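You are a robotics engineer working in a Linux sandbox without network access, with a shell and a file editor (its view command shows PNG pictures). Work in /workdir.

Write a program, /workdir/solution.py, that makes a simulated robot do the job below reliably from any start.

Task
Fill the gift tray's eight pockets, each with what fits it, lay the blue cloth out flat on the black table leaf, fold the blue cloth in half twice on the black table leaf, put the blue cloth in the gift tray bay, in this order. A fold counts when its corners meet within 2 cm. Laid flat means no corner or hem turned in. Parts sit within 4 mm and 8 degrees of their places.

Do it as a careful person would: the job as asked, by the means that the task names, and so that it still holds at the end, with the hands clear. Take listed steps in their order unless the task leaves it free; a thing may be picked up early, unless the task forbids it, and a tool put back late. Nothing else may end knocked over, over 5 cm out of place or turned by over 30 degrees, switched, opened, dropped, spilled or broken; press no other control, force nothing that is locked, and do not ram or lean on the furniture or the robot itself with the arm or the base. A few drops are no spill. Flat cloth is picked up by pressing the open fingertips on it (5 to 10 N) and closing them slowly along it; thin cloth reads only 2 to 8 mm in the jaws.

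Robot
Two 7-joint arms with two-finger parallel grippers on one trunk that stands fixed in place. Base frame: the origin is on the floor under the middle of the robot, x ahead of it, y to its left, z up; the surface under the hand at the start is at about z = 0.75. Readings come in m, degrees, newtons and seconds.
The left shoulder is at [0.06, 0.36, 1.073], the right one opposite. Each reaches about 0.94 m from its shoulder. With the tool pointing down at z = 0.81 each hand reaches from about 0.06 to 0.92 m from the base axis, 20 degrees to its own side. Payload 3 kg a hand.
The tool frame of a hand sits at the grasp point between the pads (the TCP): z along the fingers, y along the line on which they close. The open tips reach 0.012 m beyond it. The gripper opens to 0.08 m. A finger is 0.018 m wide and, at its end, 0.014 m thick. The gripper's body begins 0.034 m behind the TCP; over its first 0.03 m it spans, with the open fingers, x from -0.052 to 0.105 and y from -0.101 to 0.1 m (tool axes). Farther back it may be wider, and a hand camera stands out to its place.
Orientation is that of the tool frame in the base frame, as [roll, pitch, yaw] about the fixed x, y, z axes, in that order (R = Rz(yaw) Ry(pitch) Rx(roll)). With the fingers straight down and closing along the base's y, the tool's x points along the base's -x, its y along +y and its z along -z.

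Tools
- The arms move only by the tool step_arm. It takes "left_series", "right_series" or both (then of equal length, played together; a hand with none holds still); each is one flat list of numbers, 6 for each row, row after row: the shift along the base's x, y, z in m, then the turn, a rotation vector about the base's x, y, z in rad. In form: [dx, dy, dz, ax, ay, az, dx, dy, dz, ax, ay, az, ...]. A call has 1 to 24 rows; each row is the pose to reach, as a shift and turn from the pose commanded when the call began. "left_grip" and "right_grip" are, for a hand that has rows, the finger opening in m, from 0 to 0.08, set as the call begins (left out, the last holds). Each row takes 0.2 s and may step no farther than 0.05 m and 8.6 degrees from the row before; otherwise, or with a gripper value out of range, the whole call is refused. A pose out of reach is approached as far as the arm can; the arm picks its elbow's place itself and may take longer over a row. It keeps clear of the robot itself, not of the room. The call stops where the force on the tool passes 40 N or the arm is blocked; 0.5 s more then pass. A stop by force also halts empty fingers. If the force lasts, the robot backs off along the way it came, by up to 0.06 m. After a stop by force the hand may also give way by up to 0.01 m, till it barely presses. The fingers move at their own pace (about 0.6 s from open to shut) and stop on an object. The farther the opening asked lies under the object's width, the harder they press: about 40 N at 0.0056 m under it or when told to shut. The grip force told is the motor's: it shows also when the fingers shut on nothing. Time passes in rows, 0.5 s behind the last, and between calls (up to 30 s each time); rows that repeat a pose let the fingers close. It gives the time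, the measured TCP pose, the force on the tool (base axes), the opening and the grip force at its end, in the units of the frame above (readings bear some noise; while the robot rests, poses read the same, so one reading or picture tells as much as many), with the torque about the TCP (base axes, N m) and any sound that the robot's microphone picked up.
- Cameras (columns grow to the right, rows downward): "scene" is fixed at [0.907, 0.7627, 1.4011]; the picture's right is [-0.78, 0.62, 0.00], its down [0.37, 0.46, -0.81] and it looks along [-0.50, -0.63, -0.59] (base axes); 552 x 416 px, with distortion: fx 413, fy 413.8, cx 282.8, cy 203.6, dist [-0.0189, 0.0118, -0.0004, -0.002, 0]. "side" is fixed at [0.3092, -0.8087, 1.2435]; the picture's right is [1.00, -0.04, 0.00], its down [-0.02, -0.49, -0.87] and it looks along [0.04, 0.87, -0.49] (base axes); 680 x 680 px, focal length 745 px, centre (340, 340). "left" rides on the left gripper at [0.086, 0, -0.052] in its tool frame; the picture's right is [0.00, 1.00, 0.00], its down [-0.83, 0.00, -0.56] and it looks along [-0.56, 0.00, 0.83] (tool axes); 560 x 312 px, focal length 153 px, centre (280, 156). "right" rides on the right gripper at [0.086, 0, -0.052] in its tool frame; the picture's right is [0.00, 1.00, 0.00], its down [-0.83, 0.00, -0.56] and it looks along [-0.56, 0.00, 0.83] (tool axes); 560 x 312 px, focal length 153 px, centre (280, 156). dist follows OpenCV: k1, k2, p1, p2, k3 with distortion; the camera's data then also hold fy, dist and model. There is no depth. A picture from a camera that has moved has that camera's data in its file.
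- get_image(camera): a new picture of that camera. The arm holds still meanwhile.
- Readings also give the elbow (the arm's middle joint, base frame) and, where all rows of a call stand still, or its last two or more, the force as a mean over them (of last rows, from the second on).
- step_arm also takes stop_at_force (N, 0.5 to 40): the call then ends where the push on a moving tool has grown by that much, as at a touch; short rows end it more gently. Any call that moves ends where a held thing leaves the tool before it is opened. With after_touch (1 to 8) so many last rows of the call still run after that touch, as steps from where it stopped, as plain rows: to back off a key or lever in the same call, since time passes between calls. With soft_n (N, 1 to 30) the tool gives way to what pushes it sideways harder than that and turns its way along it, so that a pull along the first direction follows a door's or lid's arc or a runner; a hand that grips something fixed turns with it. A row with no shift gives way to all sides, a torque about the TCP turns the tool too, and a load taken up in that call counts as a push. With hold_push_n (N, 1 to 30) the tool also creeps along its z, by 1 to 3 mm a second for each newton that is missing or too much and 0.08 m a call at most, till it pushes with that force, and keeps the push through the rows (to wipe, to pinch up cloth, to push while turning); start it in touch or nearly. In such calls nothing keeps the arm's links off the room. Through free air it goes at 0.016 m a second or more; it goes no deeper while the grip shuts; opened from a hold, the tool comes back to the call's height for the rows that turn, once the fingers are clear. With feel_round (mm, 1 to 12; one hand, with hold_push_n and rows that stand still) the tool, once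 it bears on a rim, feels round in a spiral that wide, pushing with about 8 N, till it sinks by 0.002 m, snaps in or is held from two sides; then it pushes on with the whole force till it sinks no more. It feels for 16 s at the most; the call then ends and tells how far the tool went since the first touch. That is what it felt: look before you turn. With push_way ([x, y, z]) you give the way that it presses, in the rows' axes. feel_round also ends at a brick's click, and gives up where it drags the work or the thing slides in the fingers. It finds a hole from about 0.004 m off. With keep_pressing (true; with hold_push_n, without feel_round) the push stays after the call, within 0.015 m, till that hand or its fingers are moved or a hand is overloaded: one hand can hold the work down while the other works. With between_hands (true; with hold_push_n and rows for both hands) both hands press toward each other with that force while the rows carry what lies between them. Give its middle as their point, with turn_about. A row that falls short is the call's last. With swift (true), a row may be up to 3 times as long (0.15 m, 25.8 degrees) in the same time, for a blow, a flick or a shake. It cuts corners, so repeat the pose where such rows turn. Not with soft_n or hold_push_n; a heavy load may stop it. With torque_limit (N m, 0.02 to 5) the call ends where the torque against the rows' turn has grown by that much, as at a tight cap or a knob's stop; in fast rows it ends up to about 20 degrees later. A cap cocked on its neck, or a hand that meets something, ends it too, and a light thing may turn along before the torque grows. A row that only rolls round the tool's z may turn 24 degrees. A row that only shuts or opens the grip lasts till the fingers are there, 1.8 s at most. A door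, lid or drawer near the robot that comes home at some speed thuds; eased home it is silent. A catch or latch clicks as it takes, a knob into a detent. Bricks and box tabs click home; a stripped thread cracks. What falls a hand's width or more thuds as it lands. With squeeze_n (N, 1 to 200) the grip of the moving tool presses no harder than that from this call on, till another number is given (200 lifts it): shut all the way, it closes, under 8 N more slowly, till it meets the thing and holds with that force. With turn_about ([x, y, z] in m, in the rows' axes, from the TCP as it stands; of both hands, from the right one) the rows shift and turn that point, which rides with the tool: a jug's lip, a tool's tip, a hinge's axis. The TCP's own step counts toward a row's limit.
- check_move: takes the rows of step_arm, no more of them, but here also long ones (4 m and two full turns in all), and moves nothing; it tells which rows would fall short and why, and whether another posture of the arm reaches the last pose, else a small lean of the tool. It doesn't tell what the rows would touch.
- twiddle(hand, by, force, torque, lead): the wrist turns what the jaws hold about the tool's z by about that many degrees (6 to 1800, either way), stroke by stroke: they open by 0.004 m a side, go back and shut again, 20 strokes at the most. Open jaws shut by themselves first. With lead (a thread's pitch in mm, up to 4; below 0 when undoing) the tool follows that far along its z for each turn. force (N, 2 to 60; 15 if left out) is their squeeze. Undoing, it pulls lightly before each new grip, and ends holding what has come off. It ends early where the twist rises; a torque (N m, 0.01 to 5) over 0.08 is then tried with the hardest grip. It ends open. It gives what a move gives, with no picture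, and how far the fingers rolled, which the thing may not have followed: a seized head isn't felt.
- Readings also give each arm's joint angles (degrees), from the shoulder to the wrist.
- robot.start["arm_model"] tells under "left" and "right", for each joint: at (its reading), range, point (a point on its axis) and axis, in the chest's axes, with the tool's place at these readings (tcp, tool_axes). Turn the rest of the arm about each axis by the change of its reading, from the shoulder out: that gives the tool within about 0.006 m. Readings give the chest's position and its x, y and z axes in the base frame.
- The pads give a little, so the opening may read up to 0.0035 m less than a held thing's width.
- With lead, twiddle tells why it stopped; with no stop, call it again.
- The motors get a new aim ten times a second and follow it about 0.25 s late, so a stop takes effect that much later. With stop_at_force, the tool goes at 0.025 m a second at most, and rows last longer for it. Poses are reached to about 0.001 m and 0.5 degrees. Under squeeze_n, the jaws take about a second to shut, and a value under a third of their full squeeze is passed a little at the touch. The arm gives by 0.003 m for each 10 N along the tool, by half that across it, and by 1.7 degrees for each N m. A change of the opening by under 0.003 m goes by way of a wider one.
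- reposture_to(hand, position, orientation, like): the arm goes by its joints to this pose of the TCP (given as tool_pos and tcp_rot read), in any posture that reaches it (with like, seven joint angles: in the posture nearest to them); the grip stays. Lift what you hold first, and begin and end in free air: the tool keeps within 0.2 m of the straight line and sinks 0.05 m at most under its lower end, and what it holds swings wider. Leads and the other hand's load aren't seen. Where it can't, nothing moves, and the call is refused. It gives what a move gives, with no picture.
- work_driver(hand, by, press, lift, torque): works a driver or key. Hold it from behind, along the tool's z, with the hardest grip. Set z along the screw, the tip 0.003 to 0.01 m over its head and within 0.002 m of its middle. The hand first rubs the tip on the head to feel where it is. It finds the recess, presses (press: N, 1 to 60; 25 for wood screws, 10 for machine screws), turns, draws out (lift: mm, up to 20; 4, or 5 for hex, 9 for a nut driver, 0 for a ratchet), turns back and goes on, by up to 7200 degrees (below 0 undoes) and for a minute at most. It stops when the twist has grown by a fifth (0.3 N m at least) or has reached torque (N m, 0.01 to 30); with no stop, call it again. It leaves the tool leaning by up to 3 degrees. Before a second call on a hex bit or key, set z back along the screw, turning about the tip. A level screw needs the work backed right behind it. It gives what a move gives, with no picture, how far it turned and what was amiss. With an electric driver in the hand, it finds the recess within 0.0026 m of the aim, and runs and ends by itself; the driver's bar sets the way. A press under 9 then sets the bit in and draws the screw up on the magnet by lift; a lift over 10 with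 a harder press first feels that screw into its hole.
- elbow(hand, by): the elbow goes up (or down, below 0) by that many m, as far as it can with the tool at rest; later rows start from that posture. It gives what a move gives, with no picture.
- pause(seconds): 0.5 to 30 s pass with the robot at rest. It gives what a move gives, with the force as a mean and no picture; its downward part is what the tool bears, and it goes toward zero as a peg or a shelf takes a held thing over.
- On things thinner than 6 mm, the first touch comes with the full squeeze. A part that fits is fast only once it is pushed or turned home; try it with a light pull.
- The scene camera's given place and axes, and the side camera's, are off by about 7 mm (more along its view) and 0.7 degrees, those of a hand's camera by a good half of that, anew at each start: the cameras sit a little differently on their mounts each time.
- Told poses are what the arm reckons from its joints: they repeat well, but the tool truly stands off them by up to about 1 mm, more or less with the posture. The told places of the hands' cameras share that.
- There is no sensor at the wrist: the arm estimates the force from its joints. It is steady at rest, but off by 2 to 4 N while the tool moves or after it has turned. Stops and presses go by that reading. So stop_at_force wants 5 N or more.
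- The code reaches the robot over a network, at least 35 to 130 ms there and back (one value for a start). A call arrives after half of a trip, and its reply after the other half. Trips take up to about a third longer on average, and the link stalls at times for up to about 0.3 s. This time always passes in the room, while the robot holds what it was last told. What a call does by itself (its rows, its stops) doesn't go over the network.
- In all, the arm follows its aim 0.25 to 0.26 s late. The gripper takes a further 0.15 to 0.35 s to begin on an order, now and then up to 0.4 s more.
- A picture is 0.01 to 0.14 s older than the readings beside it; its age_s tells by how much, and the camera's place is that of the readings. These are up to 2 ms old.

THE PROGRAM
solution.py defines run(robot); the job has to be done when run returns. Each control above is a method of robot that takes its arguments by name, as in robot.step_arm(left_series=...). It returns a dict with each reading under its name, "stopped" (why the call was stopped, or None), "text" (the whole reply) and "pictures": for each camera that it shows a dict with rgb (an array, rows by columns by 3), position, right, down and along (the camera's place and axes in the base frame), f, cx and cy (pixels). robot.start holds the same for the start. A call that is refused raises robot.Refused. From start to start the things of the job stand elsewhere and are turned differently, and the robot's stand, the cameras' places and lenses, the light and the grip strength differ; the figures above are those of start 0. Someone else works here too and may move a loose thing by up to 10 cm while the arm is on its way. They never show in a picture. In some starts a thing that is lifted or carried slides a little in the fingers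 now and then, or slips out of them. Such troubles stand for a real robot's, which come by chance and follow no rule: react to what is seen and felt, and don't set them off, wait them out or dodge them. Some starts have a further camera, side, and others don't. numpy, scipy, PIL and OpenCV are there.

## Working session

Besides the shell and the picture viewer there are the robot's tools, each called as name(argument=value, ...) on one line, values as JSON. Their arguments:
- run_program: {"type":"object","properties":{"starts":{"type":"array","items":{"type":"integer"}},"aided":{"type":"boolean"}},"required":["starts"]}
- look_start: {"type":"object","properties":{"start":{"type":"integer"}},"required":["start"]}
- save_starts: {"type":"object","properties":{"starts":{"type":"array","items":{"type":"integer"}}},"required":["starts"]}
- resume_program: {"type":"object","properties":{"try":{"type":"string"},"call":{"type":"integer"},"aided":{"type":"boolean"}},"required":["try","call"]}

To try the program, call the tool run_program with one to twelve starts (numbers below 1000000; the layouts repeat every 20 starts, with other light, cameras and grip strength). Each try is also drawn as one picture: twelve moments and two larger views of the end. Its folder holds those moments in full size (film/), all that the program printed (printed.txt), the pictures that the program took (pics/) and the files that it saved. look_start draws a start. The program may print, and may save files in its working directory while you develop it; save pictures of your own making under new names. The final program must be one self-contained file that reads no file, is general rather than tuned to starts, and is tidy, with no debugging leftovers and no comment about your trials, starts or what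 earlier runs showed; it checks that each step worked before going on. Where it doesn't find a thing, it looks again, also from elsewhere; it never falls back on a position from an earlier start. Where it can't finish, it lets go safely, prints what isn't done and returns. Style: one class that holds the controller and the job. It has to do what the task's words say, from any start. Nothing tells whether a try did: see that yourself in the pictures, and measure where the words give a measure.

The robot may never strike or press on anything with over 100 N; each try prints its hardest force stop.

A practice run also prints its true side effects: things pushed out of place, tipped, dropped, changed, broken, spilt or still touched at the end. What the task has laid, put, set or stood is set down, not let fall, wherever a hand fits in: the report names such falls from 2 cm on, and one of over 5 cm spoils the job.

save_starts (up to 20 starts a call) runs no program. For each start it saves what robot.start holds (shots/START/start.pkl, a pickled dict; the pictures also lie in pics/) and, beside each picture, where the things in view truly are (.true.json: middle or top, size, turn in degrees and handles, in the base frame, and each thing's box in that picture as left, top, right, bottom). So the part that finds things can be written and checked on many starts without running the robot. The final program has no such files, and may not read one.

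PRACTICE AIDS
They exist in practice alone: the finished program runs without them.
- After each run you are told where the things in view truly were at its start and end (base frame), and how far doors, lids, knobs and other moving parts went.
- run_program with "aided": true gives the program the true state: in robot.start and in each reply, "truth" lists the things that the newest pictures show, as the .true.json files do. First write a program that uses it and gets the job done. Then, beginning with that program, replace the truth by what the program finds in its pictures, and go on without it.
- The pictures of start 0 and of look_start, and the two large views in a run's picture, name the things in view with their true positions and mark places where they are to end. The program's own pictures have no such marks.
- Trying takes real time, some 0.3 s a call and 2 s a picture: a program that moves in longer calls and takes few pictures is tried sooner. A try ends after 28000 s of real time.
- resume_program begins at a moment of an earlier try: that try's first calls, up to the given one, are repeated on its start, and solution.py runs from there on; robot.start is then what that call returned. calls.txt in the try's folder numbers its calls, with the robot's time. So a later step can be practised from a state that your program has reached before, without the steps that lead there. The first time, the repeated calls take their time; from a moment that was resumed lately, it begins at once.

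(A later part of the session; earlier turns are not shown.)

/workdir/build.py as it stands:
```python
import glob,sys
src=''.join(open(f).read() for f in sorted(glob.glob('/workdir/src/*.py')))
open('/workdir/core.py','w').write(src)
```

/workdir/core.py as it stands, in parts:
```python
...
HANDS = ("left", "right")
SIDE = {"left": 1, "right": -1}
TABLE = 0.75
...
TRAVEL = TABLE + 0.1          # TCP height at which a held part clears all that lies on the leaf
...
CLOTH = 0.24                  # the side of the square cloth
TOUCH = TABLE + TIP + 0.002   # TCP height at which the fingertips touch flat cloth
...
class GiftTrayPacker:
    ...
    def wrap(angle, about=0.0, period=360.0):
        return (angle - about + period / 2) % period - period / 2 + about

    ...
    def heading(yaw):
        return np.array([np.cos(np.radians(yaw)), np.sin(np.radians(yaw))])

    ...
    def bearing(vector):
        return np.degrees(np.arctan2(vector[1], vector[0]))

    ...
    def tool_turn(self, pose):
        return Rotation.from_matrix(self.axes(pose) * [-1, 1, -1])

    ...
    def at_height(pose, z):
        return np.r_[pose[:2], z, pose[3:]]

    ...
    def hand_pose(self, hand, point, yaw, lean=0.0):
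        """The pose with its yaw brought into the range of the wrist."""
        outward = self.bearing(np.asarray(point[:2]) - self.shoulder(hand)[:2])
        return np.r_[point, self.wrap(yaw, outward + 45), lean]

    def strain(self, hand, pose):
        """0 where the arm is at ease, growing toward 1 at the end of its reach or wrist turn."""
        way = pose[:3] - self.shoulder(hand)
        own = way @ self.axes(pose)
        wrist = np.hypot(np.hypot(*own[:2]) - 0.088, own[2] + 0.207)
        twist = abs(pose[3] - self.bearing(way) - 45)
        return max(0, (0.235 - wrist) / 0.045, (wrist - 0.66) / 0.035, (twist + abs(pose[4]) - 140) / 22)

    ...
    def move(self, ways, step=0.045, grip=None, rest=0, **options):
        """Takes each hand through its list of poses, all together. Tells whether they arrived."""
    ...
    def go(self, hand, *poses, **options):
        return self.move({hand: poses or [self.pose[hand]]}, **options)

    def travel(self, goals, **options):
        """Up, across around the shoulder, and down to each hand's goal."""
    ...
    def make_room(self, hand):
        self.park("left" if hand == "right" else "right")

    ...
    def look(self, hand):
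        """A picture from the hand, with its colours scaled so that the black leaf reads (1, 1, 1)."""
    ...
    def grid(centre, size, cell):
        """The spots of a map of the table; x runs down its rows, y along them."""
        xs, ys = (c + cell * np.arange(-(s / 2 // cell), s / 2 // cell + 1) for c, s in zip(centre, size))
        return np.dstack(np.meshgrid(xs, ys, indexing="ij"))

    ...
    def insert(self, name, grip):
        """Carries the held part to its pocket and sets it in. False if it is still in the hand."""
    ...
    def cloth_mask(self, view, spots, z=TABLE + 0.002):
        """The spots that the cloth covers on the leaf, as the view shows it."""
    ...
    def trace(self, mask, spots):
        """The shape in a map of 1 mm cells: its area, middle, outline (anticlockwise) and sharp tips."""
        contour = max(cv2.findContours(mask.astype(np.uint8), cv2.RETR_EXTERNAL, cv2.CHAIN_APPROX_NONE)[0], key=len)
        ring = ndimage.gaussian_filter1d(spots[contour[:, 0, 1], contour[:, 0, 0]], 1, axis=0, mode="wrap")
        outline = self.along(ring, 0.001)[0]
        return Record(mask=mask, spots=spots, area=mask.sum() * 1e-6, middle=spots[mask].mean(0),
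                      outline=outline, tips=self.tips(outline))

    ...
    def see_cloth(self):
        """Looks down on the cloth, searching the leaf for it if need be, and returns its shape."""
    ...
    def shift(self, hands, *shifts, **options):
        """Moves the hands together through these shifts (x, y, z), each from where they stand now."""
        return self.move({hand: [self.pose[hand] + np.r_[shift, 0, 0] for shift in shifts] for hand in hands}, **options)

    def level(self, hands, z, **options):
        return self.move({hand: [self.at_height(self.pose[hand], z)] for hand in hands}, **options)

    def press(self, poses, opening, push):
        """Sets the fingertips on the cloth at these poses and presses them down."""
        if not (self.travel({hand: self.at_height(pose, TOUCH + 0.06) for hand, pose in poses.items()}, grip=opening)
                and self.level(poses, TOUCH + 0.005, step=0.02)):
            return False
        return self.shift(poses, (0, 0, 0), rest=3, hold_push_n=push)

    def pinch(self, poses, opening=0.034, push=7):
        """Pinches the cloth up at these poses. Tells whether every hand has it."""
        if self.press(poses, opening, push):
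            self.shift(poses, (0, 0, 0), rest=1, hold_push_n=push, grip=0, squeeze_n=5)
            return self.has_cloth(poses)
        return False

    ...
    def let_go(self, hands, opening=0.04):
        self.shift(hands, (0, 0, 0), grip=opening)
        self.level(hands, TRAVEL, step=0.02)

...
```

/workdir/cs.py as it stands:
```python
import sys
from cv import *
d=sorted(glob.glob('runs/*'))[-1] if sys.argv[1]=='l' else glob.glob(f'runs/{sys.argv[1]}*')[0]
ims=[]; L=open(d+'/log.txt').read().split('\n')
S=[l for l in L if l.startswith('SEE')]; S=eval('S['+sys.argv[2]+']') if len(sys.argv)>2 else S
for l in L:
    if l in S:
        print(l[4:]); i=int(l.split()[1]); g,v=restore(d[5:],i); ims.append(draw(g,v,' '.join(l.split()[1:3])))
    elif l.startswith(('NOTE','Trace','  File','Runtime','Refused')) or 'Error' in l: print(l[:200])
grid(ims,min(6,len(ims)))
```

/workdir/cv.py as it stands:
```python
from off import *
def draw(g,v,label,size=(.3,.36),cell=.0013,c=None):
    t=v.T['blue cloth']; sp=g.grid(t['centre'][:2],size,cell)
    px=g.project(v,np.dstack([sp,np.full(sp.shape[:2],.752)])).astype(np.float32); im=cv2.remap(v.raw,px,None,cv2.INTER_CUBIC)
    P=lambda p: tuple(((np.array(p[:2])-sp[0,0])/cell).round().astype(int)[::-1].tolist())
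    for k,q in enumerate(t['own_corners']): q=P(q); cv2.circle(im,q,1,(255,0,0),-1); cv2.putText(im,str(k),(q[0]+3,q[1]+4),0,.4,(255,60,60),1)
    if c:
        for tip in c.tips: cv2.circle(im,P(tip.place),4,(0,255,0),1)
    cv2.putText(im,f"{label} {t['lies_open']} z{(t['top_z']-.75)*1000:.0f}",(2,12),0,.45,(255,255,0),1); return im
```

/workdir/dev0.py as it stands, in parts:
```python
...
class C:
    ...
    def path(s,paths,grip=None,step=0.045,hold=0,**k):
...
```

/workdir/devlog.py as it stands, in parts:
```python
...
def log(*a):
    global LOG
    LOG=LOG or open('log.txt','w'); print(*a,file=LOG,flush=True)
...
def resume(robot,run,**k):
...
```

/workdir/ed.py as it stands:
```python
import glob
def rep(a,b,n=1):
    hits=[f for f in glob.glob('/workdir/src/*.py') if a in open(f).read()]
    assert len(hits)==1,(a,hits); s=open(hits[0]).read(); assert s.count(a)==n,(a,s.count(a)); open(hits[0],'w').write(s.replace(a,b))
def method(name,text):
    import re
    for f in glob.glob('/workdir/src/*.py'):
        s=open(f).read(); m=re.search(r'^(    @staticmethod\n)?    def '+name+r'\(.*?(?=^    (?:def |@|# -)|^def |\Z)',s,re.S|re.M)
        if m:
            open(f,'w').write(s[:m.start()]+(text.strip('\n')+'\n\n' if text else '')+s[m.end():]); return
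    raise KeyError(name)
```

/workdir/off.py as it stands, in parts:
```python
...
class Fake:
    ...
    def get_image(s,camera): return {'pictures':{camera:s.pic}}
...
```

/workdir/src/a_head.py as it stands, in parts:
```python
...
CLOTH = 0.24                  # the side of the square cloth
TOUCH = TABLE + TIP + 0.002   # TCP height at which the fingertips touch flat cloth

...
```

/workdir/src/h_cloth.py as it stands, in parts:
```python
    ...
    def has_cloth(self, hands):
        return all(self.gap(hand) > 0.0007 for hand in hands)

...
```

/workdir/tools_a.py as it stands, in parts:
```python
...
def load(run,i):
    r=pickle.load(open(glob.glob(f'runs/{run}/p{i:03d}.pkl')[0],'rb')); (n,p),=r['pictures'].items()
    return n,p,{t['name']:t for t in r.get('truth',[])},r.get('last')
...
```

View /workdir/tmp/a.png

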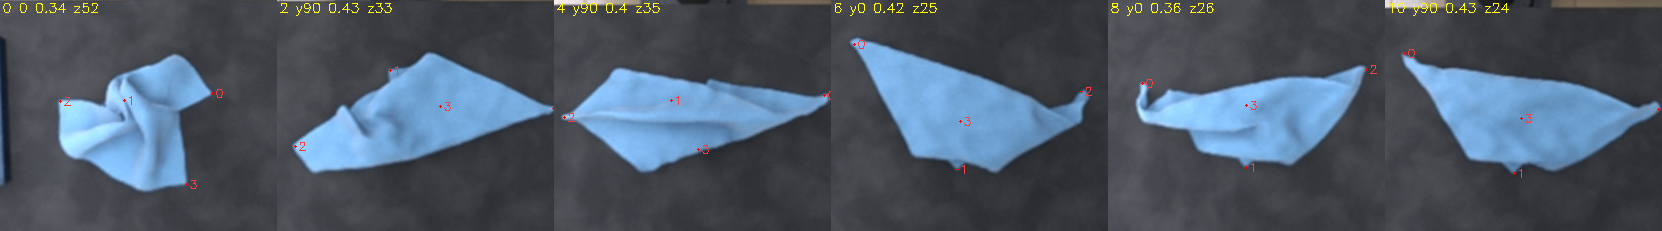

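```bash
cd /workdir && cat > exp.py <<'EOF'
from devlog import *
U=lambda v: v/np.linalg.norm(v)
def edge_poses(g,a,b,m,along=.013,inset=.023):
    e=U(b-a); n=np.array([-e[1],e[0]]); n*=np.sign(n@(m-a))
    return {'right':g.hand_pose('right',np.r_[a+e*along+n*inset,TOUCH],g.bearing(e)),'left':g.hand_pose('left',np.r_[b-e*along+n*inset,TOUCH],g.bearing(-e))}
def tip_pose(g,h,tip,other,along=.013,inset=.023):
    yaw=min((tip.inward+45,tip.inward-45),key=lambda y:abs(g.wrap(y-g.bearing(other-tip.place))))
    return g.hand_pose(h,np.r_[tip.place+along*g.heading(yaw)+inset*g.heading(2*tip.inward-yaw),TOUCH],yaw)
def pair(x,y,z,w): return {'right':np.r_[x,y-w/2,z,90,0],'left':np.r_[x,y+w/2,z,-90,0]}
def both(g,*ps,**k): return g.move({h:[p[h] for p in ps] for h in ps[0]},**k)
def unpinch(g,hs,op=.036,f=5):
    g.shift(hs,(0,0,0),rest=2,hold_push_n=f); g.shift(hs,(0,0,0),rest=1,hold_push_n=f,grip=op); g.level(hs,TRAVEL,step=.02)
def lay(g,spot,w=.212,un=True):
    x0=g.leaf[0]-.17; x1=spot[0]+.097-.017; y=spot[1]
    g.level(HANDS,.86,step=.03); both(g,pair(x0,y,1.02,w),step=.03,rest=3); g.robot.get_image(camera='scene')
    both(g,pair(x0,y,.985,w),pair(x1-.03,y,.785,w),pair(x1,y,.778,w),pair(x1,y,.767,w),step=.025)
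    unpinch(g,HANDS) if un else g.let_go(HANDS)
    g.cloth_at=spot
def stretch(g,a,b,L,inset=.03,f=5):
    if a[1]>b[1]: a,b=b,a
    e=U(b-a); d=(L-np.linalg.norm(b-a))/2
    P={'right':g.hand_pose('right',np.r_[a+e*inset,TOUCH],70),'left':g.hand_pose('left',np.r_[b-e*inset,TOUCH],-70)}
    ok=g.press(P,.004,f)
    ok2=g.move({h:[g.pose[h]+np.r_[e*d*SIDE[h],0,0,0]] for h in HANDS},step=.003,hold_push_n=f); g.level(HANDS,TRAVEL,step=.02); log('NOTE stretch',round(d*2e3),ok,ok2)
def far(c): q=c.Q[np.argsort(c.Q[:,0])[2:]]; return q[np.argsort(q[:,1])]
def near_tip(c,q): return min(c.tips,key=lambda t:np.linalg.norm(t.place-q))
EOF
cat > solution.py <<'EOF'
import sys; sys.path.insert(0,'/workdir')
from exp import *
def run(robot):
    g=resume(robot,'022'); c=g.see_cloth('0'); spot=np.array([g.leaf[0]-.02,0.0])
    a,b=near_tip(c,c.Q[2]),near_tip(c,c.Q[3])
    log('NOTE',g.pinch({'right':tip_pose(g,'right',a,b.place),'left':tip_pose(g,'left',b,a.place)}))
    for k in range(2):
        lay(g,spot); c=g.see_cloth('lay')
        for i in (0,1,0,1)[:4-2*k]:
            stretch(g,c.Q[i],c.Q[i+2],.342); c=g.see_cloth('diag')
        if k==0: log('NOTE',g.pinch(edge_poses(g,*far(c),c.middle)))
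EOF
```

```text
(no output)
```

resume_program(try="022_start32", call=279, aided=true)

```text
start 32: the program ran to its end; ended at 662 s after 80 calls; force stops 0; side effects: none; picture: runs/026_start32/film.png
truly, at the start (base frame, m): gift tray middle [0.501, -0.36, 0.758], turned 4.0 degrees; cleaner bottle middle [0.574, 0.398, 0.763], turned -68.0 degrees; mini driver middle [0.422, 0.249, 0.758], turned 171.0 degrees; lens brush middle [0.559, 0.121, 0.759], turned 51.0 degrees; gel pot middle [0.525, 0.209, 0.761], turned -134.0 degrees; pad pot middle [0.589, 0.215, 0.76], turned 103.0 degrees; screw vial middle [0.674, 0.18, 0.763], turned -15.0 degrees; hook box middle [0.663, 0.254, 0.759], turned 111.0 degrees; wax cube middle [0.402, 0.418, 0.761], turned 31.0 degrees; blue cloth middle [0.502, -0.055, 0.764], its own corners [[0.474, 0.041, 0.751], [0.483, -0.073, 0.752], [0.484, -0.156, 0.751], [0.592, 0.008, 0.751]], 34% lying open; black table leaf top [0.518, 0.0, 0.75], turned -90.0 degrees; gift tray bay top [0.497, -0.301, 0.753], turned 4.0 degrees; box near end wall middle [0.746, 0.166, 0.806], turned to 3.0 degrees (shut 0.0, open 90.0); box near end wall middle [0.745, 0.164, 0.803], turned to 0.0 degrees (shut 0.0, open 90.0); corner tab middle [0.741, 0.119, 0.807], turned to 5.0 degrees (shut 0.0, open 90.0); corner tab middle [0.754, 0.212, 0.805], turned to 0.0 degrees (shut 0.0, open 90.0)
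truly, at the end (base frame, m): gift tray middle [0.501, -0.365, 0.758], turned 2.0 degrees; cleaner bottle middle [0.467, -0.442, 0.767], turned 2.0 degrees; mini driver middle [0.429, -0.404, 0.766], turned -179.0 degrees; lens brush middle [0.553, -0.4, 0.763], turned 2.0 degrees; gel pot middle [0.566, -0.443, 0.765], turned -57.0 degrees; pad pot middle [0.528, -0.48, 0.764], turned 91.0 degrees; screw vial middle [0.572, -0.484, 0.767], turned -27.0 degrees; hook box middle [0.442, -0.483, 0.763], turned 2.0 degrees; wax cube middle [0.487, -0.482, 0.765], turned 2.0 degrees; blue cloth middle [0.454, 0.096, 0.761], its own corners [[0.396, 0.114, 0.762], [0.478, 0.033, 0.752], [0.36, 0.115, 0.751], [0.549, 0.098, 0.772]], 34% lying open; black table leaf top [0.518, 0.0, 0.75], turned -90.0 degrees; gift tray bay top [0.499, -0.306, 0.753], turned 2.0 degrees; corner tab middle [0.741, 0.119, 0.807], turned to 5.0 degrees (shut 0.0, open 90.0); corner tab middle [0.741, 0.116, 0.804], turned to 0.0 degrees (shut 0.0, open 90.0); box near end wall middle [0.746, 0.166, 0.806], turned to 3.0 degrees (shut 0.0, open 90.0); box near end wall middle [0.745, 0.164, 0.803], turned to 0.0 degrees (shut 0.0, open 90.0)
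truly, parts that move: box near end wall turns from 0 (shut) to 90 (open) degrees: 3 at the start, 3 to 3 on the way, 3 at the end; box near end wall turns from 0 (shut) to 90 (open) degrees: 0 at the start, 0 to 0 on the way, 0 at the end; corner tab turns from 0 (shut) to 90 (open) degrees: 5 at the start, 0 to 5 on the way, 5 at the end; corner tab turns from 0 (shut) to 90 (open) degrees: 0 at the start, 0 to 0 on the way, 0 at the end; box near end wall turns from 0 (shut) to 90 (open) degrees: 3 at the start, 0 to 3 on the way, 0 at the end; left temple arm turns from 85 (shut) to 0 (open) degrees: -0 at the start, -0 to -0 on the way, -0 at the end; right temple arm turns from 88 (shut) to 0 (open) degrees: 0 at the start, 0 to 0 on the way, 0 at the end; corner tab turns from 0 (shut) to 90 (open) degrees: 0 at the start, 0 to 0 on the way, 0 at the end
```

```bash
cd /workdir && python3 cs.py l
```

```text
0 0 @4 0.34 0.38 top 52 sides [114  83 196 123] diag [197 136] z [1 2 1 1] tips 2:0.1 3:0.1 0:0.0
NOTE False
3 lay @19 0.39 0.424 top 50 sides [114  99 209 125] diag [213 145] z [1 2 1 1] tips 2:0.0 3:0.0 0:0.0 -:3.2
NOTE stretch 129 False True
4 diag @25 0.39 0.425 top 50 sides [114  99 209 125] diag [213 145] z [1 2 1 1] tips 2:0.0 3:0.0 0:0.0 -:4.6
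NOTE stretch 197 False True
5 diag @33 0.39 0.427 top 50 sides [114  99 209 125] diag [213 145] z [1 2 1 1] tips 2:0.1 3:0.0 0:0.0 -:2.8
NOTE stretch 129 False True
6 diag @39 0.39 0.425 top 50 sides [114  99 209 125] diag [213 145] z [1 2 1 1] tips 2:0.0 3:0.0 0:0.0 -:3.4
NOTE stretch 197 False True
7 diag @47 0.39 0.425 top 50 sides [114  99 209 125] diag [213 145] z [1 2 1 1] tips 2:0.0 3:0.0 0:0.0 -:4.1
NOTE False
10 lay @63 0.34 0.368 top 30 sides [116 144 191 154] diag [38 98] z [12  2  1 22] tips 2:0.0 -:2.6 -:5.3 -:1.4
NOTE stretch 306 False False
11 diag @70 0.34 0.368 top 30 sides [116 144 191 154] diag [38 98] z [12  2  1 22] tips 2:0.0 -:2.6 -:5.6 -:2.4
NOTE stretch 246 False True
12 diag @80 0.34 0.369 top 30 sides [116 144 191 154] diag [38 98] z [12  2  1 22] tips 2:0.0 -:2.3 -:5.7 -:0.9
```

View /workdir/tmp/a.png

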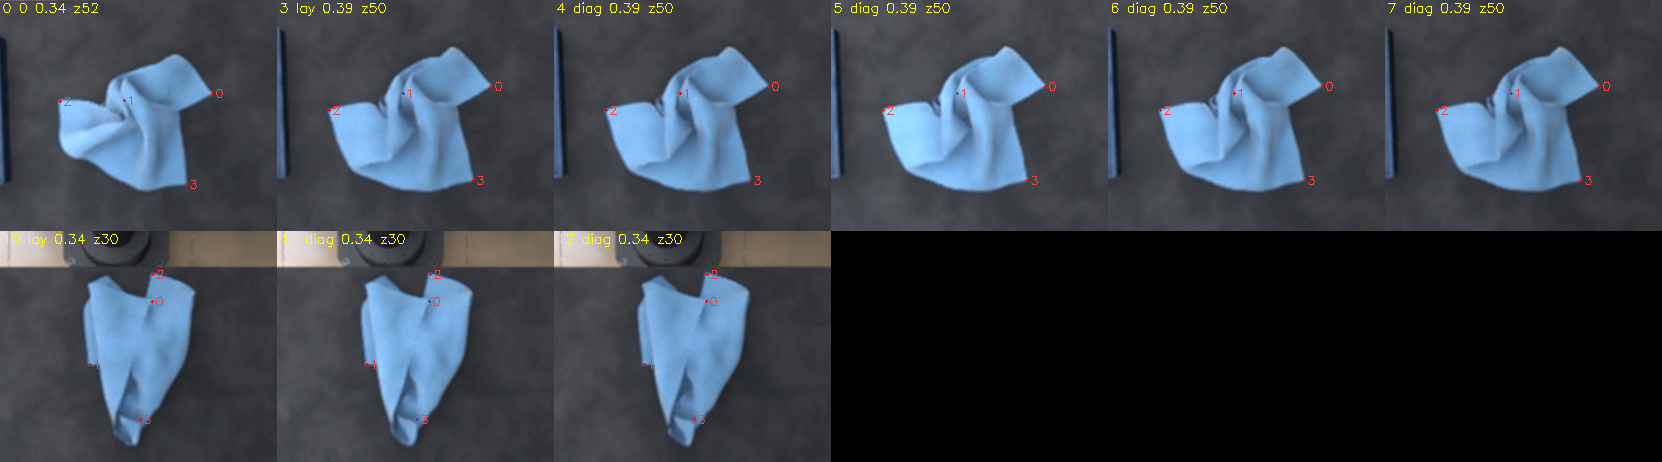

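```bash
cd /workdir && grep -B3 -m3 ' press' runs/026_start32/log.txt | cut -c1-330; grep -B2 ' press' runs/026_start32/log.txt | sed -n 21,24p | cut -c1-330
```

```text
SEE 0 0 @4 0.34 0.38 top 52 sides [114  83 196 123] diag [197 136] z [1 2 1 1] tips 2:0.1 3:0.1 0:0.0
      . 5 437.1 l [0.5701, -0.0061, 0.8239] F[-2.9, 0.6, 0.2] g0.034 r [0.5049, -0.1454, 0.8236] F[-0.1, -3.3, 0.7] g0.0343 {'right_grip': 0.034, 'left_grip': 0.034}  
      . 6 438.3 l [0.5696, -0.0068, 0.779] F[-2.4, 1.5, 0.7] g0.034 r [0.5042, -0.1451, 0.7691] F[-0.8, -3.7, 1.5] g0.0343   
 press ({right:[0.5045, -0.145, 0.764, 91.6725, 0.0], left:[0.5699, -0.0068, 0.764, -85.6661, 0.0]}, 0.034, 7) -> False @6
--
      . 48 567.1 l [0.57, 0.0168, 0.8233] F[-2.4, -1.4, 0.5] g0.034 r [0.49, -0.1484, 0.8241] F[0.8, -0.6, 1.3] g0.0343 {'right_grip': 0.034, 'left_grip': 0.034}  
      . 49 568.5 l [0.5696, 0.0156, 0.7683] F[-2.3, 0.6, -0.5] g0.034 r [0.4901, -0.1476, 0.7686] F[-0.4, -2.4, 1.7] g0.0343   
      . 50 569.9 l [0.5703, 0.0156, 0.7633] F[-6.0, 1.5, 7.9] g0.0338 r [0.4897, -0.148, 0.7646] F[-1.5, -3.3, 1.9] g0.0343 {'hold_push_n': 7}  
 press ({right:[0.49, -0.1483, 0.764, 64.171, 0.0], left:[0.5696, 0.0163, 0.764, -115.829, 0.0]}, 0.034, 7) -> True @50
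```

```bash
cd /workdir && cat > solution.py <<'EOF'
import sys; sys.path.insert(0,'/workdir')
from exp import *
def chk(g,robot,P):
    call={}
    for h,p in P.items():
        place,turn=g.ordered[h]; s=g.pose[h]; e=g.at_height(p,TRAVEL)
        call[h+'_series']=np.ravel([np.r_[q[:3]-place,(g.tool_turn(q)*turn.inv()).as_rotvec()] for q in ((s+e)/2,e,p)]).tolist()
    return robot.check_move(**call)
def run(robot):
    g=resume(robot,'022'); c=g.see_cloth('0'); spot=np.array([g.leaf[0]-.02,0.0]); R=[]
    t=time.time()
    for th,ry,ly in [(90,0,0),(90,-25,25),(90,-45,45),(90,-90,90),(90,-45,-45),(90,0,90),(60,0,0),(45,0,0),(30,0,0),(120,0,0),(135,0,0),(150,0,0),(180,0,0),(45,0,90),(135,-90,0),(45,-45,135),(135,-135,45),(0,0,90),(180,-90,0)]:
        for d in (.12,.14,.16,.18,.21,.24,.28):
            e=g.heading(th); P={'right':g.hand_pose('right',np.r_[spot-e*d/2,TOUCH],th+ry),'left':g.hand_pose('left',np.r_[spot+e*d/2,TOUCH],th-180+ly)}
            r=chk(g,robot,P); R.append((th,ry,ly,d,{k:v for k,v in r.items() if k!='truth'}))
    pickle.dump(R,open('chk.pkl','wb')); print(time.time()-t)
    a,b=near_tip(c,c.Q[2]),near_tip(c,c.Q[3])
    log('NOTE',g.pinch(edge_poses(g,a.place,b.place,c.middle+[1,0]*np.array(0))))
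EOF
sed -i '$d' solution.py
```

```text
(no output)
```

resume_program(try="022_start32", call=279, aided=true)

```text
start 32: the program ran to its end; ended at 442 s after 137 calls; force stops 0; side effects: none; picture: runs/027_start32/film.png
truly, at the start (base frame, m): gift tray middle [0.501, -0.36, 0.758], turned 4.0 degrees; cleaner bottle middle [0.574, 0.398, 0.763], turned -68.0 degrees; mini driver middle [0.422, 0.249, 0.758], turned 171.0 degrees; lens brush middle [0.559, 0.121, 0.759], turned 51.0 degrees; gel pot middle [0.525, 0.209, 0.761], turned -134.0 degrees; pad pot middle [0.589, 0.215, 0.76], turned 103.0 degrees; screw vial middle [0.674, 0.18, 0.763], turned -15.0 degrees; hook box middle [0.663, 0.254, 0.759], turned 111.0 degrees; wax cube middle [0.402, 0.418, 0.761], turned 31.0 degrees; blue cloth middle [0.502, -0.055, 0.764], its own corners [[0.474, 0.041, 0.751], [0.483, -0.073, 0.752], [0.484, -0.156, 0.751], [0.592, 0.008, 0.751]], 34% lying open; black table leaf top [0.518, 0.0, 0.75], turned -90.0 degrees; gift tray bay top [0.497, -0.301, 0.753], turned 4.0 degrees; box near end wall middle [0.746, 0.166, 0.806], turned to 3.0 degrees (shut 0.0, open 90.0); box near end wall middle [0.745, 0.164, 0.803], turned to 0.0 degrees (shut 0.0, open 90.0); corner tab middle [0.741, 0.119, 0.807], turned to 5.0 degrees (shut 0.0, open 90.0); corner tab middle [0.754, 0.212, 0.805], turned to 0.0 degrees (shut 0.0, open 90.0)
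truly, at the end (base frame, m): gift tray middle [0.501, -0.365, 0.758], turned 2.0 degrees; cleaner bottle middle [0.467, -0.442, 0.767], turned 2.0 degrees; mini driver middle [0.429, -0.404, 0.766], turned -179.0 degrees; lens brush middle [0.553, -0.4, 0.763], turned 2.0 degrees; gel pot middle [0.566, -0.443, 0.765], turned -57.0 degrees; pad pot middle [0.528, -0.48, 0.764], turned 91.0 degrees; screw vial middle [0.572, -0.484, 0.767], turned -27.0 degrees; hook box middle [0.442, -0.483, 0.763], turned 2.0 degrees; wax cube middle [0.487, -0.482, 0.765], turned 2.0 degrees; blue cloth middle [0.502, -0.055, 0.764], its own corners [[0.474, 0.041, 0.751], [0.483, -0.073, 0.752], [0.484, -0.156, 0.751], [0.592, 0.008, 0.751]], 34% lying open; black table leaf top [0.518, 0.0, 0.75], turned -90.0 degrees; gift tray bay top [0.499, -0.306, 0.753], turned 2.0 degrees; corner tab middle [0.741, 0.119, 0.807], turned to 5.0 degrees (shut 0.0, open 90.0); corner tab middle [0.741, 0.116, 0.804], turned to 0.0 degrees (shut 0.0, open 90.0); box near end wall middle [0.746, 0.166, 0.806], turned to 3.0 degrees (shut 0.0, open 90.0); left temple arm middle [0.75, -0.159, 0.779], turned to -0.0 degrees (shut 85.0, open 0.0)
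truly, parts that move: box near end wall turns from 0 (shut) to 90 (open) degrees: 3 at the start, 3 to 3 on the way, 3 at the end; box near end wall turns from 0 (shut) to 90 (open) degrees: 0 at the start, 0 to 0 on the way, 0 at the end; corner tab turns from 0 (shut) to 90 (open) degrees: 5 at the start, 0 to 5 on the way, 5 at the end; corner tab turns from 0 (shut) to 90 (open) degrees: 0 at the start, 0 to 0 on the way, 0 at the end; box near end wall turns from 0 (shut) to 90 (open) degrees: 3 at the start, 3 to 3 on the way, 3 at the end; left temple arm turns from 85 (shut) to 0 (open) degrees: -0 at the start, -0 to -0 on the way, -0 at the end
107.82437658309937
```

```bash
cd /workdir && python3 - <<'EOF'
import pickle,glob
R=pickle.load(open(glob.glob('runs/027*/chk.pkl')[0],'rb'))
print(R[0]); print(R[5])
EOF
```

```text
(90, 0, 0, 0.12, {'stopped': None, 'text': 'left hand would fall short: row 2, 3 (row 2: the arm would meet the other arm; short by 0.047 m and 7.0 degrees; another posture of the arm reaches the last pose)', 'left hand would fall short': 'row 2, 3 (row 2: the arm would meet the other arm; short by 0.047 m and 7.0 degrees; another posture of the arm reaches the last pose)', 'pictures': {}})
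(90, 0, 0, 0.24, {'stopped': None, 'text': 'every row is in reach', 'every row is in reach': '', 'pictures': {}})
```

```bash
cd /workdir && python3 - <<'EOF'
import pickle,glob,re
R=pickle.load(open(glob.glob('runs/027*/chk.pkl')[0],'rb')); W={}
def code(t):
    if 'every row' in t: return '.'
    w=re.search(r'\(row \d+: ([^;]+)',t)[1]; return t[0]+str(W.setdefault(w,len(W)))
for i in range(0,len(R),7): print(R[i][:3],*[code(r[4]['text']) for r in R[i:i+7]])
print(W)
EOF
```

```text
(90, 0, 0) l0 l0 l0 . . . .
(90, -25, 25) l0 l0 l0 . . . .
(90, -45, 45) l0 l0 l0 . . . .
(90, -90, 90) l0 l0 l0 . . . .
(90, -45, -45) l0 l0 l0 . . . .
(90, 0, 90) l0 l0 l0 . . . .
(60, 0, 0) l0 . . . . . .
(45, 0, 0) l0 . . . . . .
(30, 0, 0) l0 . . . . . .
(120, 0, 0) l0 l0 l0 l0 l0 . .
(135, 0, 0) l0 l0 l0 l0 l0 . .
(150, 0, 0) l0 l0 l0 l0 l0 l0 .
(180, 0, 0) l0 l0 l0 l0 l0 l0 r0
(45, 0, 90) l0 . . . . . .
(135, -90, 0) l0 l0 l0 l0 l0 l0 .
(45, -45, 135) l0 l0 . . . . .
(135, -135, 45) l0 l0 l0 l0 l0 l0 .
(0, 0, 90) l0 l0 l0 . . . .
(180, -90, 0) l0 l0 l0 l0 l0 l0 l0
{'the arm would meet the other arm': 0}
```

```bash
cd /workdir && cat >> src/h_cloth.py <<'EOF'
    def corner_pose(self, hand, tip, way):
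        """The pinch at a corner whose held hem runs on anticlockwise (way 1) or clockwise (-1)."""
        hem = tip.inward - 45 * way
        spot = tip.place + HEM_INSET * self.heading(hem) + EDGE_INSET * self.heading(hem + 90 * way)
        spot = spot + max(0, 85 - tip.angle) * 0.0003 * self.heading(tip.inward)
        poses = [self.hand_pose(hand, np.r_[spot, TOUCH], yaw) for yaw in (hem, hem + 180)]
        pose = min(poses, key=lambda at: abs(at[3] + 80 * SIDE[hand]) + 200 * self.strain(hand, at))
        return pose, self.wrap(hem, pose[3] + 90) - pose[3]

    def take_corners(self, cloth, left, right, way):
        """Takes a corner in each hand. The left one is drawn aside first, to make room for the right arm."""
        pose, twist = self.corner_pose("left", left, way)
        self.make_room("left")
        if not self.pinch({"left": pose}):
            return None
        line = np.clip(self.wrap(self.bearing(left.place - right.place), 70), 45, 85)
        spot = right.place + (CLOTH - 0.035) * self.heading(line)
        spot[0] = min(spot[0], self.leaf[0] + 0.12)
        self.go("left", self.at_height(pose, TOUCH + 0.02), np.r_[spot, TOUCH + 0.04, np.clip(pose[3], -125, -55), 0], step=0.02)
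        above = self.at_height(self.corner_pose("right", right, -way)[0], TRAVEL)
        self.travel({"right": above}, grip=0.08, rest=1)
        spots = self.grid(right.place, (0.2, 0.2), 0.001)
        mask = self.cloth_mask(self.look("right"), spots)
        tips = [tip for tip in (self.trace(mask, spots).tips if mask.sum() > 500 else [])
                if np.linalg.norm(tip.place - right.place) < 0.05 and abs(self.wrap(tip.inward - right.inward)) < 50]
        if not tips:
            return None
        pose, other = self.corner_pose("right", min(tips, key=lambda tip: np.linalg.norm(tip.place - right.place)), -way)
        return {"left": twist, "right": other} if self.pinch({"right": pose}) else None

    def abreast(self, y, *points, span=CLOTH - 2 * HEM_INSET - 0.002):
        """Ways for both hands, back to back on either side of y, through these points (x, z)."""
        return {hand: [np.array([x, y + SIDE[hand] * span / 2, z, -90 * SIDE[hand], 0]) for x, z in points] for hand in HANDS}

    def smooth_out(self, hands, opening=0.036):
        """Lets go by opening the fingers while they press, which undoes the pleat of the pinch."""
        self.shift(hands, (0, 0, 0), rest=2, hold_push_n=5)
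        self.shift(hands, (0, 0, 0), rest=1, hold_push_n=5, grip=opening)
        self.level(hands, TRAVEL, step=0.02)

    def drape(self, way):
        """Lifts the cloth by its hem and draws it down onto the leaf, hem first, along x (way 1) or against it."""
        start, end = self.leaf[0] - 0.015 - 0.155 * way, self.spot[0] + 0.085 * way
        self.level(HANDS, TRAVEL, step=0.03)
        if not (self.move(self.abreast(self.spot[1], (start, TABLE + 0.27)), step=0.03, rest=3) and self.has_cloth(HANDS)):
            return False
        points = (start, TABLE + 0.235), (end - 0.03 * way, TOUCH + 0.02), (end, TOUCH + 0.014), (end, TOUCH + 0.003)
        if not self.move(self.abreast(self.spot[1], *points), step=0.025):
            return False
        self.smooth_out(HANDS)
        self.cloth_at = self.spot
        return True

EOF
python3 - <<'EOF'
from ed import *
rep("TOUCH = TABLE","HEM_INSET, EDGE_INSET = 0.013, 0.023   # from a corner to its pinch: along the held hem, and across it\nTOUCH = TABLE")
EOF
python3 build.py; cat > solution.py <<'EOF'
import sys; sys.path.insert(0,'/workdir')
from exp import *
def run(robot):
    g=resume(robot,'022'); c=g.see_cloth('0'); g.spot=np.array([g.leaf[0]-.02,0.02])
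    a,b,way=near_tip(c,c.Q[2]),near_tip(c,c.Q[3]),-1
    for k in range(2):
        assert g.take_corners(c,b,a,way) and g.drape(-way); c=g.see_cloth('lay')
        if c.area>.04:
          for i in (0,1,0,1)[:4]:
            stretch(g,c.Q[i],c.Q[i+2],.342); c=g.see_cloth('diag')
        q=c.Q[np.argsort(c.Q[:,0])[:2]]; a,b=[near_tip(c,p) for p in q[np.argsort(q[:,1])]]; way=1
EOF
```

```text
(no output)
```

resume_program(try="022_start32", call=279, aided=true)

```text
start 32: the program ran to its end; ended at 712 s after 110 calls; force stops 0; side effects: none; picture: runs/028_start32/film.png
truly, at the start (base frame, m): gift tray middle [0.501, -0.36, 0.758], turned 4.0 degrees; cleaner bottle middle [0.574, 0.398, 0.763], turned -68.0 degrees; mini driver middle [0.422, 0.249, 0.758], turned 171.0 degrees; lens brush middle [0.559, 0.121, 0.759], turned 51.0 degrees; gel pot middle [0.525, 0.209, 0.761], turned -134.0 degrees; pad pot middle [0.589, 0.215, 0.76], turned 103.0 degrees; screw vial middle [0.674, 0.18, 0.763], turned -15.0 degrees; hook box middle [0.663, 0.254, 0.759], turned 111.0 degrees; wax cube middle [0.402, 0.418, 0.761], turned 31.0 degrees; blue cloth middle [0.502, -0.055, 0.764], its own corners [[0.474, 0.041, 0.751], [0.483, -0.073, 0.752], [0.484, -0.156, 0.751], [0.592, 0.008, 0.751]], 34% lying open; black table leaf top [0.518, 0.0, 0.75], turned -90.0 degrees; gift tray bay top [0.497, -0.301, 0.753], turned 4.0 degrees; box near end wall middle [0.746, 0.166, 0.806], turned to 3.0 degrees (shut 0.0, open 90.0); box near end wall middle [0.745, 0.164, 0.803], turned to 0.0 degrees (shut 0.0, open 90.0); corner tab middle [0.741, 0.119, 0.807], turned to 5.0 degrees (shut 0.0, open 90.0); corner tab middle [0.754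, 0.212, 0.805], turned to 0.0 degrees (shut 0.0, open 90.0)
truly, at the end (base frame, m): gift tray middle [0.501, -0.365, 0.758], turned 2.0 degrees; cleaner bottle middle [0.467, -0.442, 0.767], turned 2.0 degrees; mini driver middle [0.429, -0.404, 0.766], turned -179.0 degrees; lens brush middle [0.553, -0.4, 0.763], turned 2.0 degrees; gel pot middle [0.566, -0.443, 0.765], turned -57.0 degrees; pad pot middle [0.528, -0.48, 0.764], turned 91.0 degrees; screw vial middle [0.572, -0.484, 0.767], turned -27.0 degrees; hook box middle [0.442, -0.483, 0.763], turned 2.0 degrees; wax cube middle [0.487, -0.482, 0.765], turned 2.0 degrees; blue cloth middle [0.516, 0.025, 0.751], its own corners [[0.404, 0.141, 0.751], [0.397, -0.099, 0.751], [0.584, -0.094, 0.751], [0.595, 0.149, 0.751]], 86% lying open; black table leaf top [0.518, 0.0, 0.75], turned -90.0 degrees; gift tray bay top [0.499, -0.306, 0.753], turned 2.0 degrees; corner tab middle [0.741, 0.119, 0.807], turned to 5.0 degrees (shut 0.0, open 90.0); corner tab middle [0.741, 0.116, 0.804], turned to 0.0 degrees (shut 0.0, open 90.0); box near end wall middle [0.746, 0.166, 0.806], turned to 3.0 degrees (shut 0.0, open 90.0); left temple arm middle [0.75, -0.159, 0.779], turned to -0.0 degrees (shut 85.0, open 0.0)
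truly, parts that move: box near end wall turns from 0 (shut) to 90 (open) degrees: 3 at the start, 3 to 3 on the way, 3 at the end; box near end wall turns from 0 (shut) to 90 (open) degrees: 0 at the start, 0 to 0 on the way, 0 at the end; corner tab turns from 0 (shut) to 90 (open) degrees: 5 at the start, 0 to 5 on the way, 5 at the end; corner tab turns from 0 (shut) to 90 (open) degrees: 0 at the start, 0 to 0 on the way, 0 at the end; box near end wall turns from 0 (shut) to 90 (open) degrees: 3 at the start, 3 to 3 on the way, 3 at the end; left temple arm turns from 85 (shut) to 0 (open) degrees: -0 at the start, -0 to -0 on the way, -0 at the end
```

```bash
cd /workdir && python3 cs.py l
```

```text
0 0 @4 0.34 0.38 top 52 sides [114  83 196 123] diag [197 136] z [1 2 1 1] tips 2:0.1 3:0.1 0:0.0
2 lay @25 0.96 1.054 top 11 sides [243 231 246 239] diag [342 336] z [1 3 1 1] tips 1:0.0 2:1.8 3:1.1 0:0.1
NOTE stretch 0 True True
3 diag @33 0.96 1.05 top 10 sides [243 232 245 239] diag [342 336] z [1 3 1 1] tips 1:0.0 2:1.3 3:1.2 0:0.4
NOTE stretch 6 True True
4 diag @41 0.97 1.059 top 8 sides [244 234 246 243] diag [343 341] z [1 3 1 1] tips 1:0.5 2:1.4 3:0.7 0:0.0
NOTE stretch -1 True True
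5 diag @49 0.97 1.062 top 8 sides [244 236 246 243] diag [344 341] z [1 3 1 1] tips 1:0.0 2:1.3 3:1.0 0:0.0
NOTE stretch 1 True True
6 diag @57 0.97 1.062 top 8 sides [244 236 245 243] diag [344 340] z [1 3 1 1] tips 1:0.2 2:1.0 3:0.6 0:0.0
8 lay @78 0.87 0.946 top 12 sides [242 187 244 183] diag [307 304] z [1 1 1 1] tips 1:1.2 -:0.5 -:0.6 0:2.0
NOTE stretch 35 True True
9 diag @86 0.83 0.892 top 8 sides [238 188 241 187] diag [319 289] z [1 1 1 1] tips 1:0.9 -:0.4 -:0.8 0:0.6
NOTE stretch 53 True True
10 diag @94 0.81 0.883 top 7 sides [236 182 240 188] diag [287 316] z [1 1 1 1] tips 1:0.5 -:0.7 -:0.8 0:0.2
NOTE stretch 55 True True
11 diag @102 0.82 0.898 top 7 sides [239 187 241 187] diag [316 293] z [1 1 1 1] tips 1:0.5 -:0.3 -:0.6 0:1.6
NOTE stretch 49 True True
12 diag @110 0.86 0.924 top 7 sides [240 187 243 191] diag [296 317] z [1 1 1 1] tips 1:0.5 -:0.8 -:0.5 0:1.4
```

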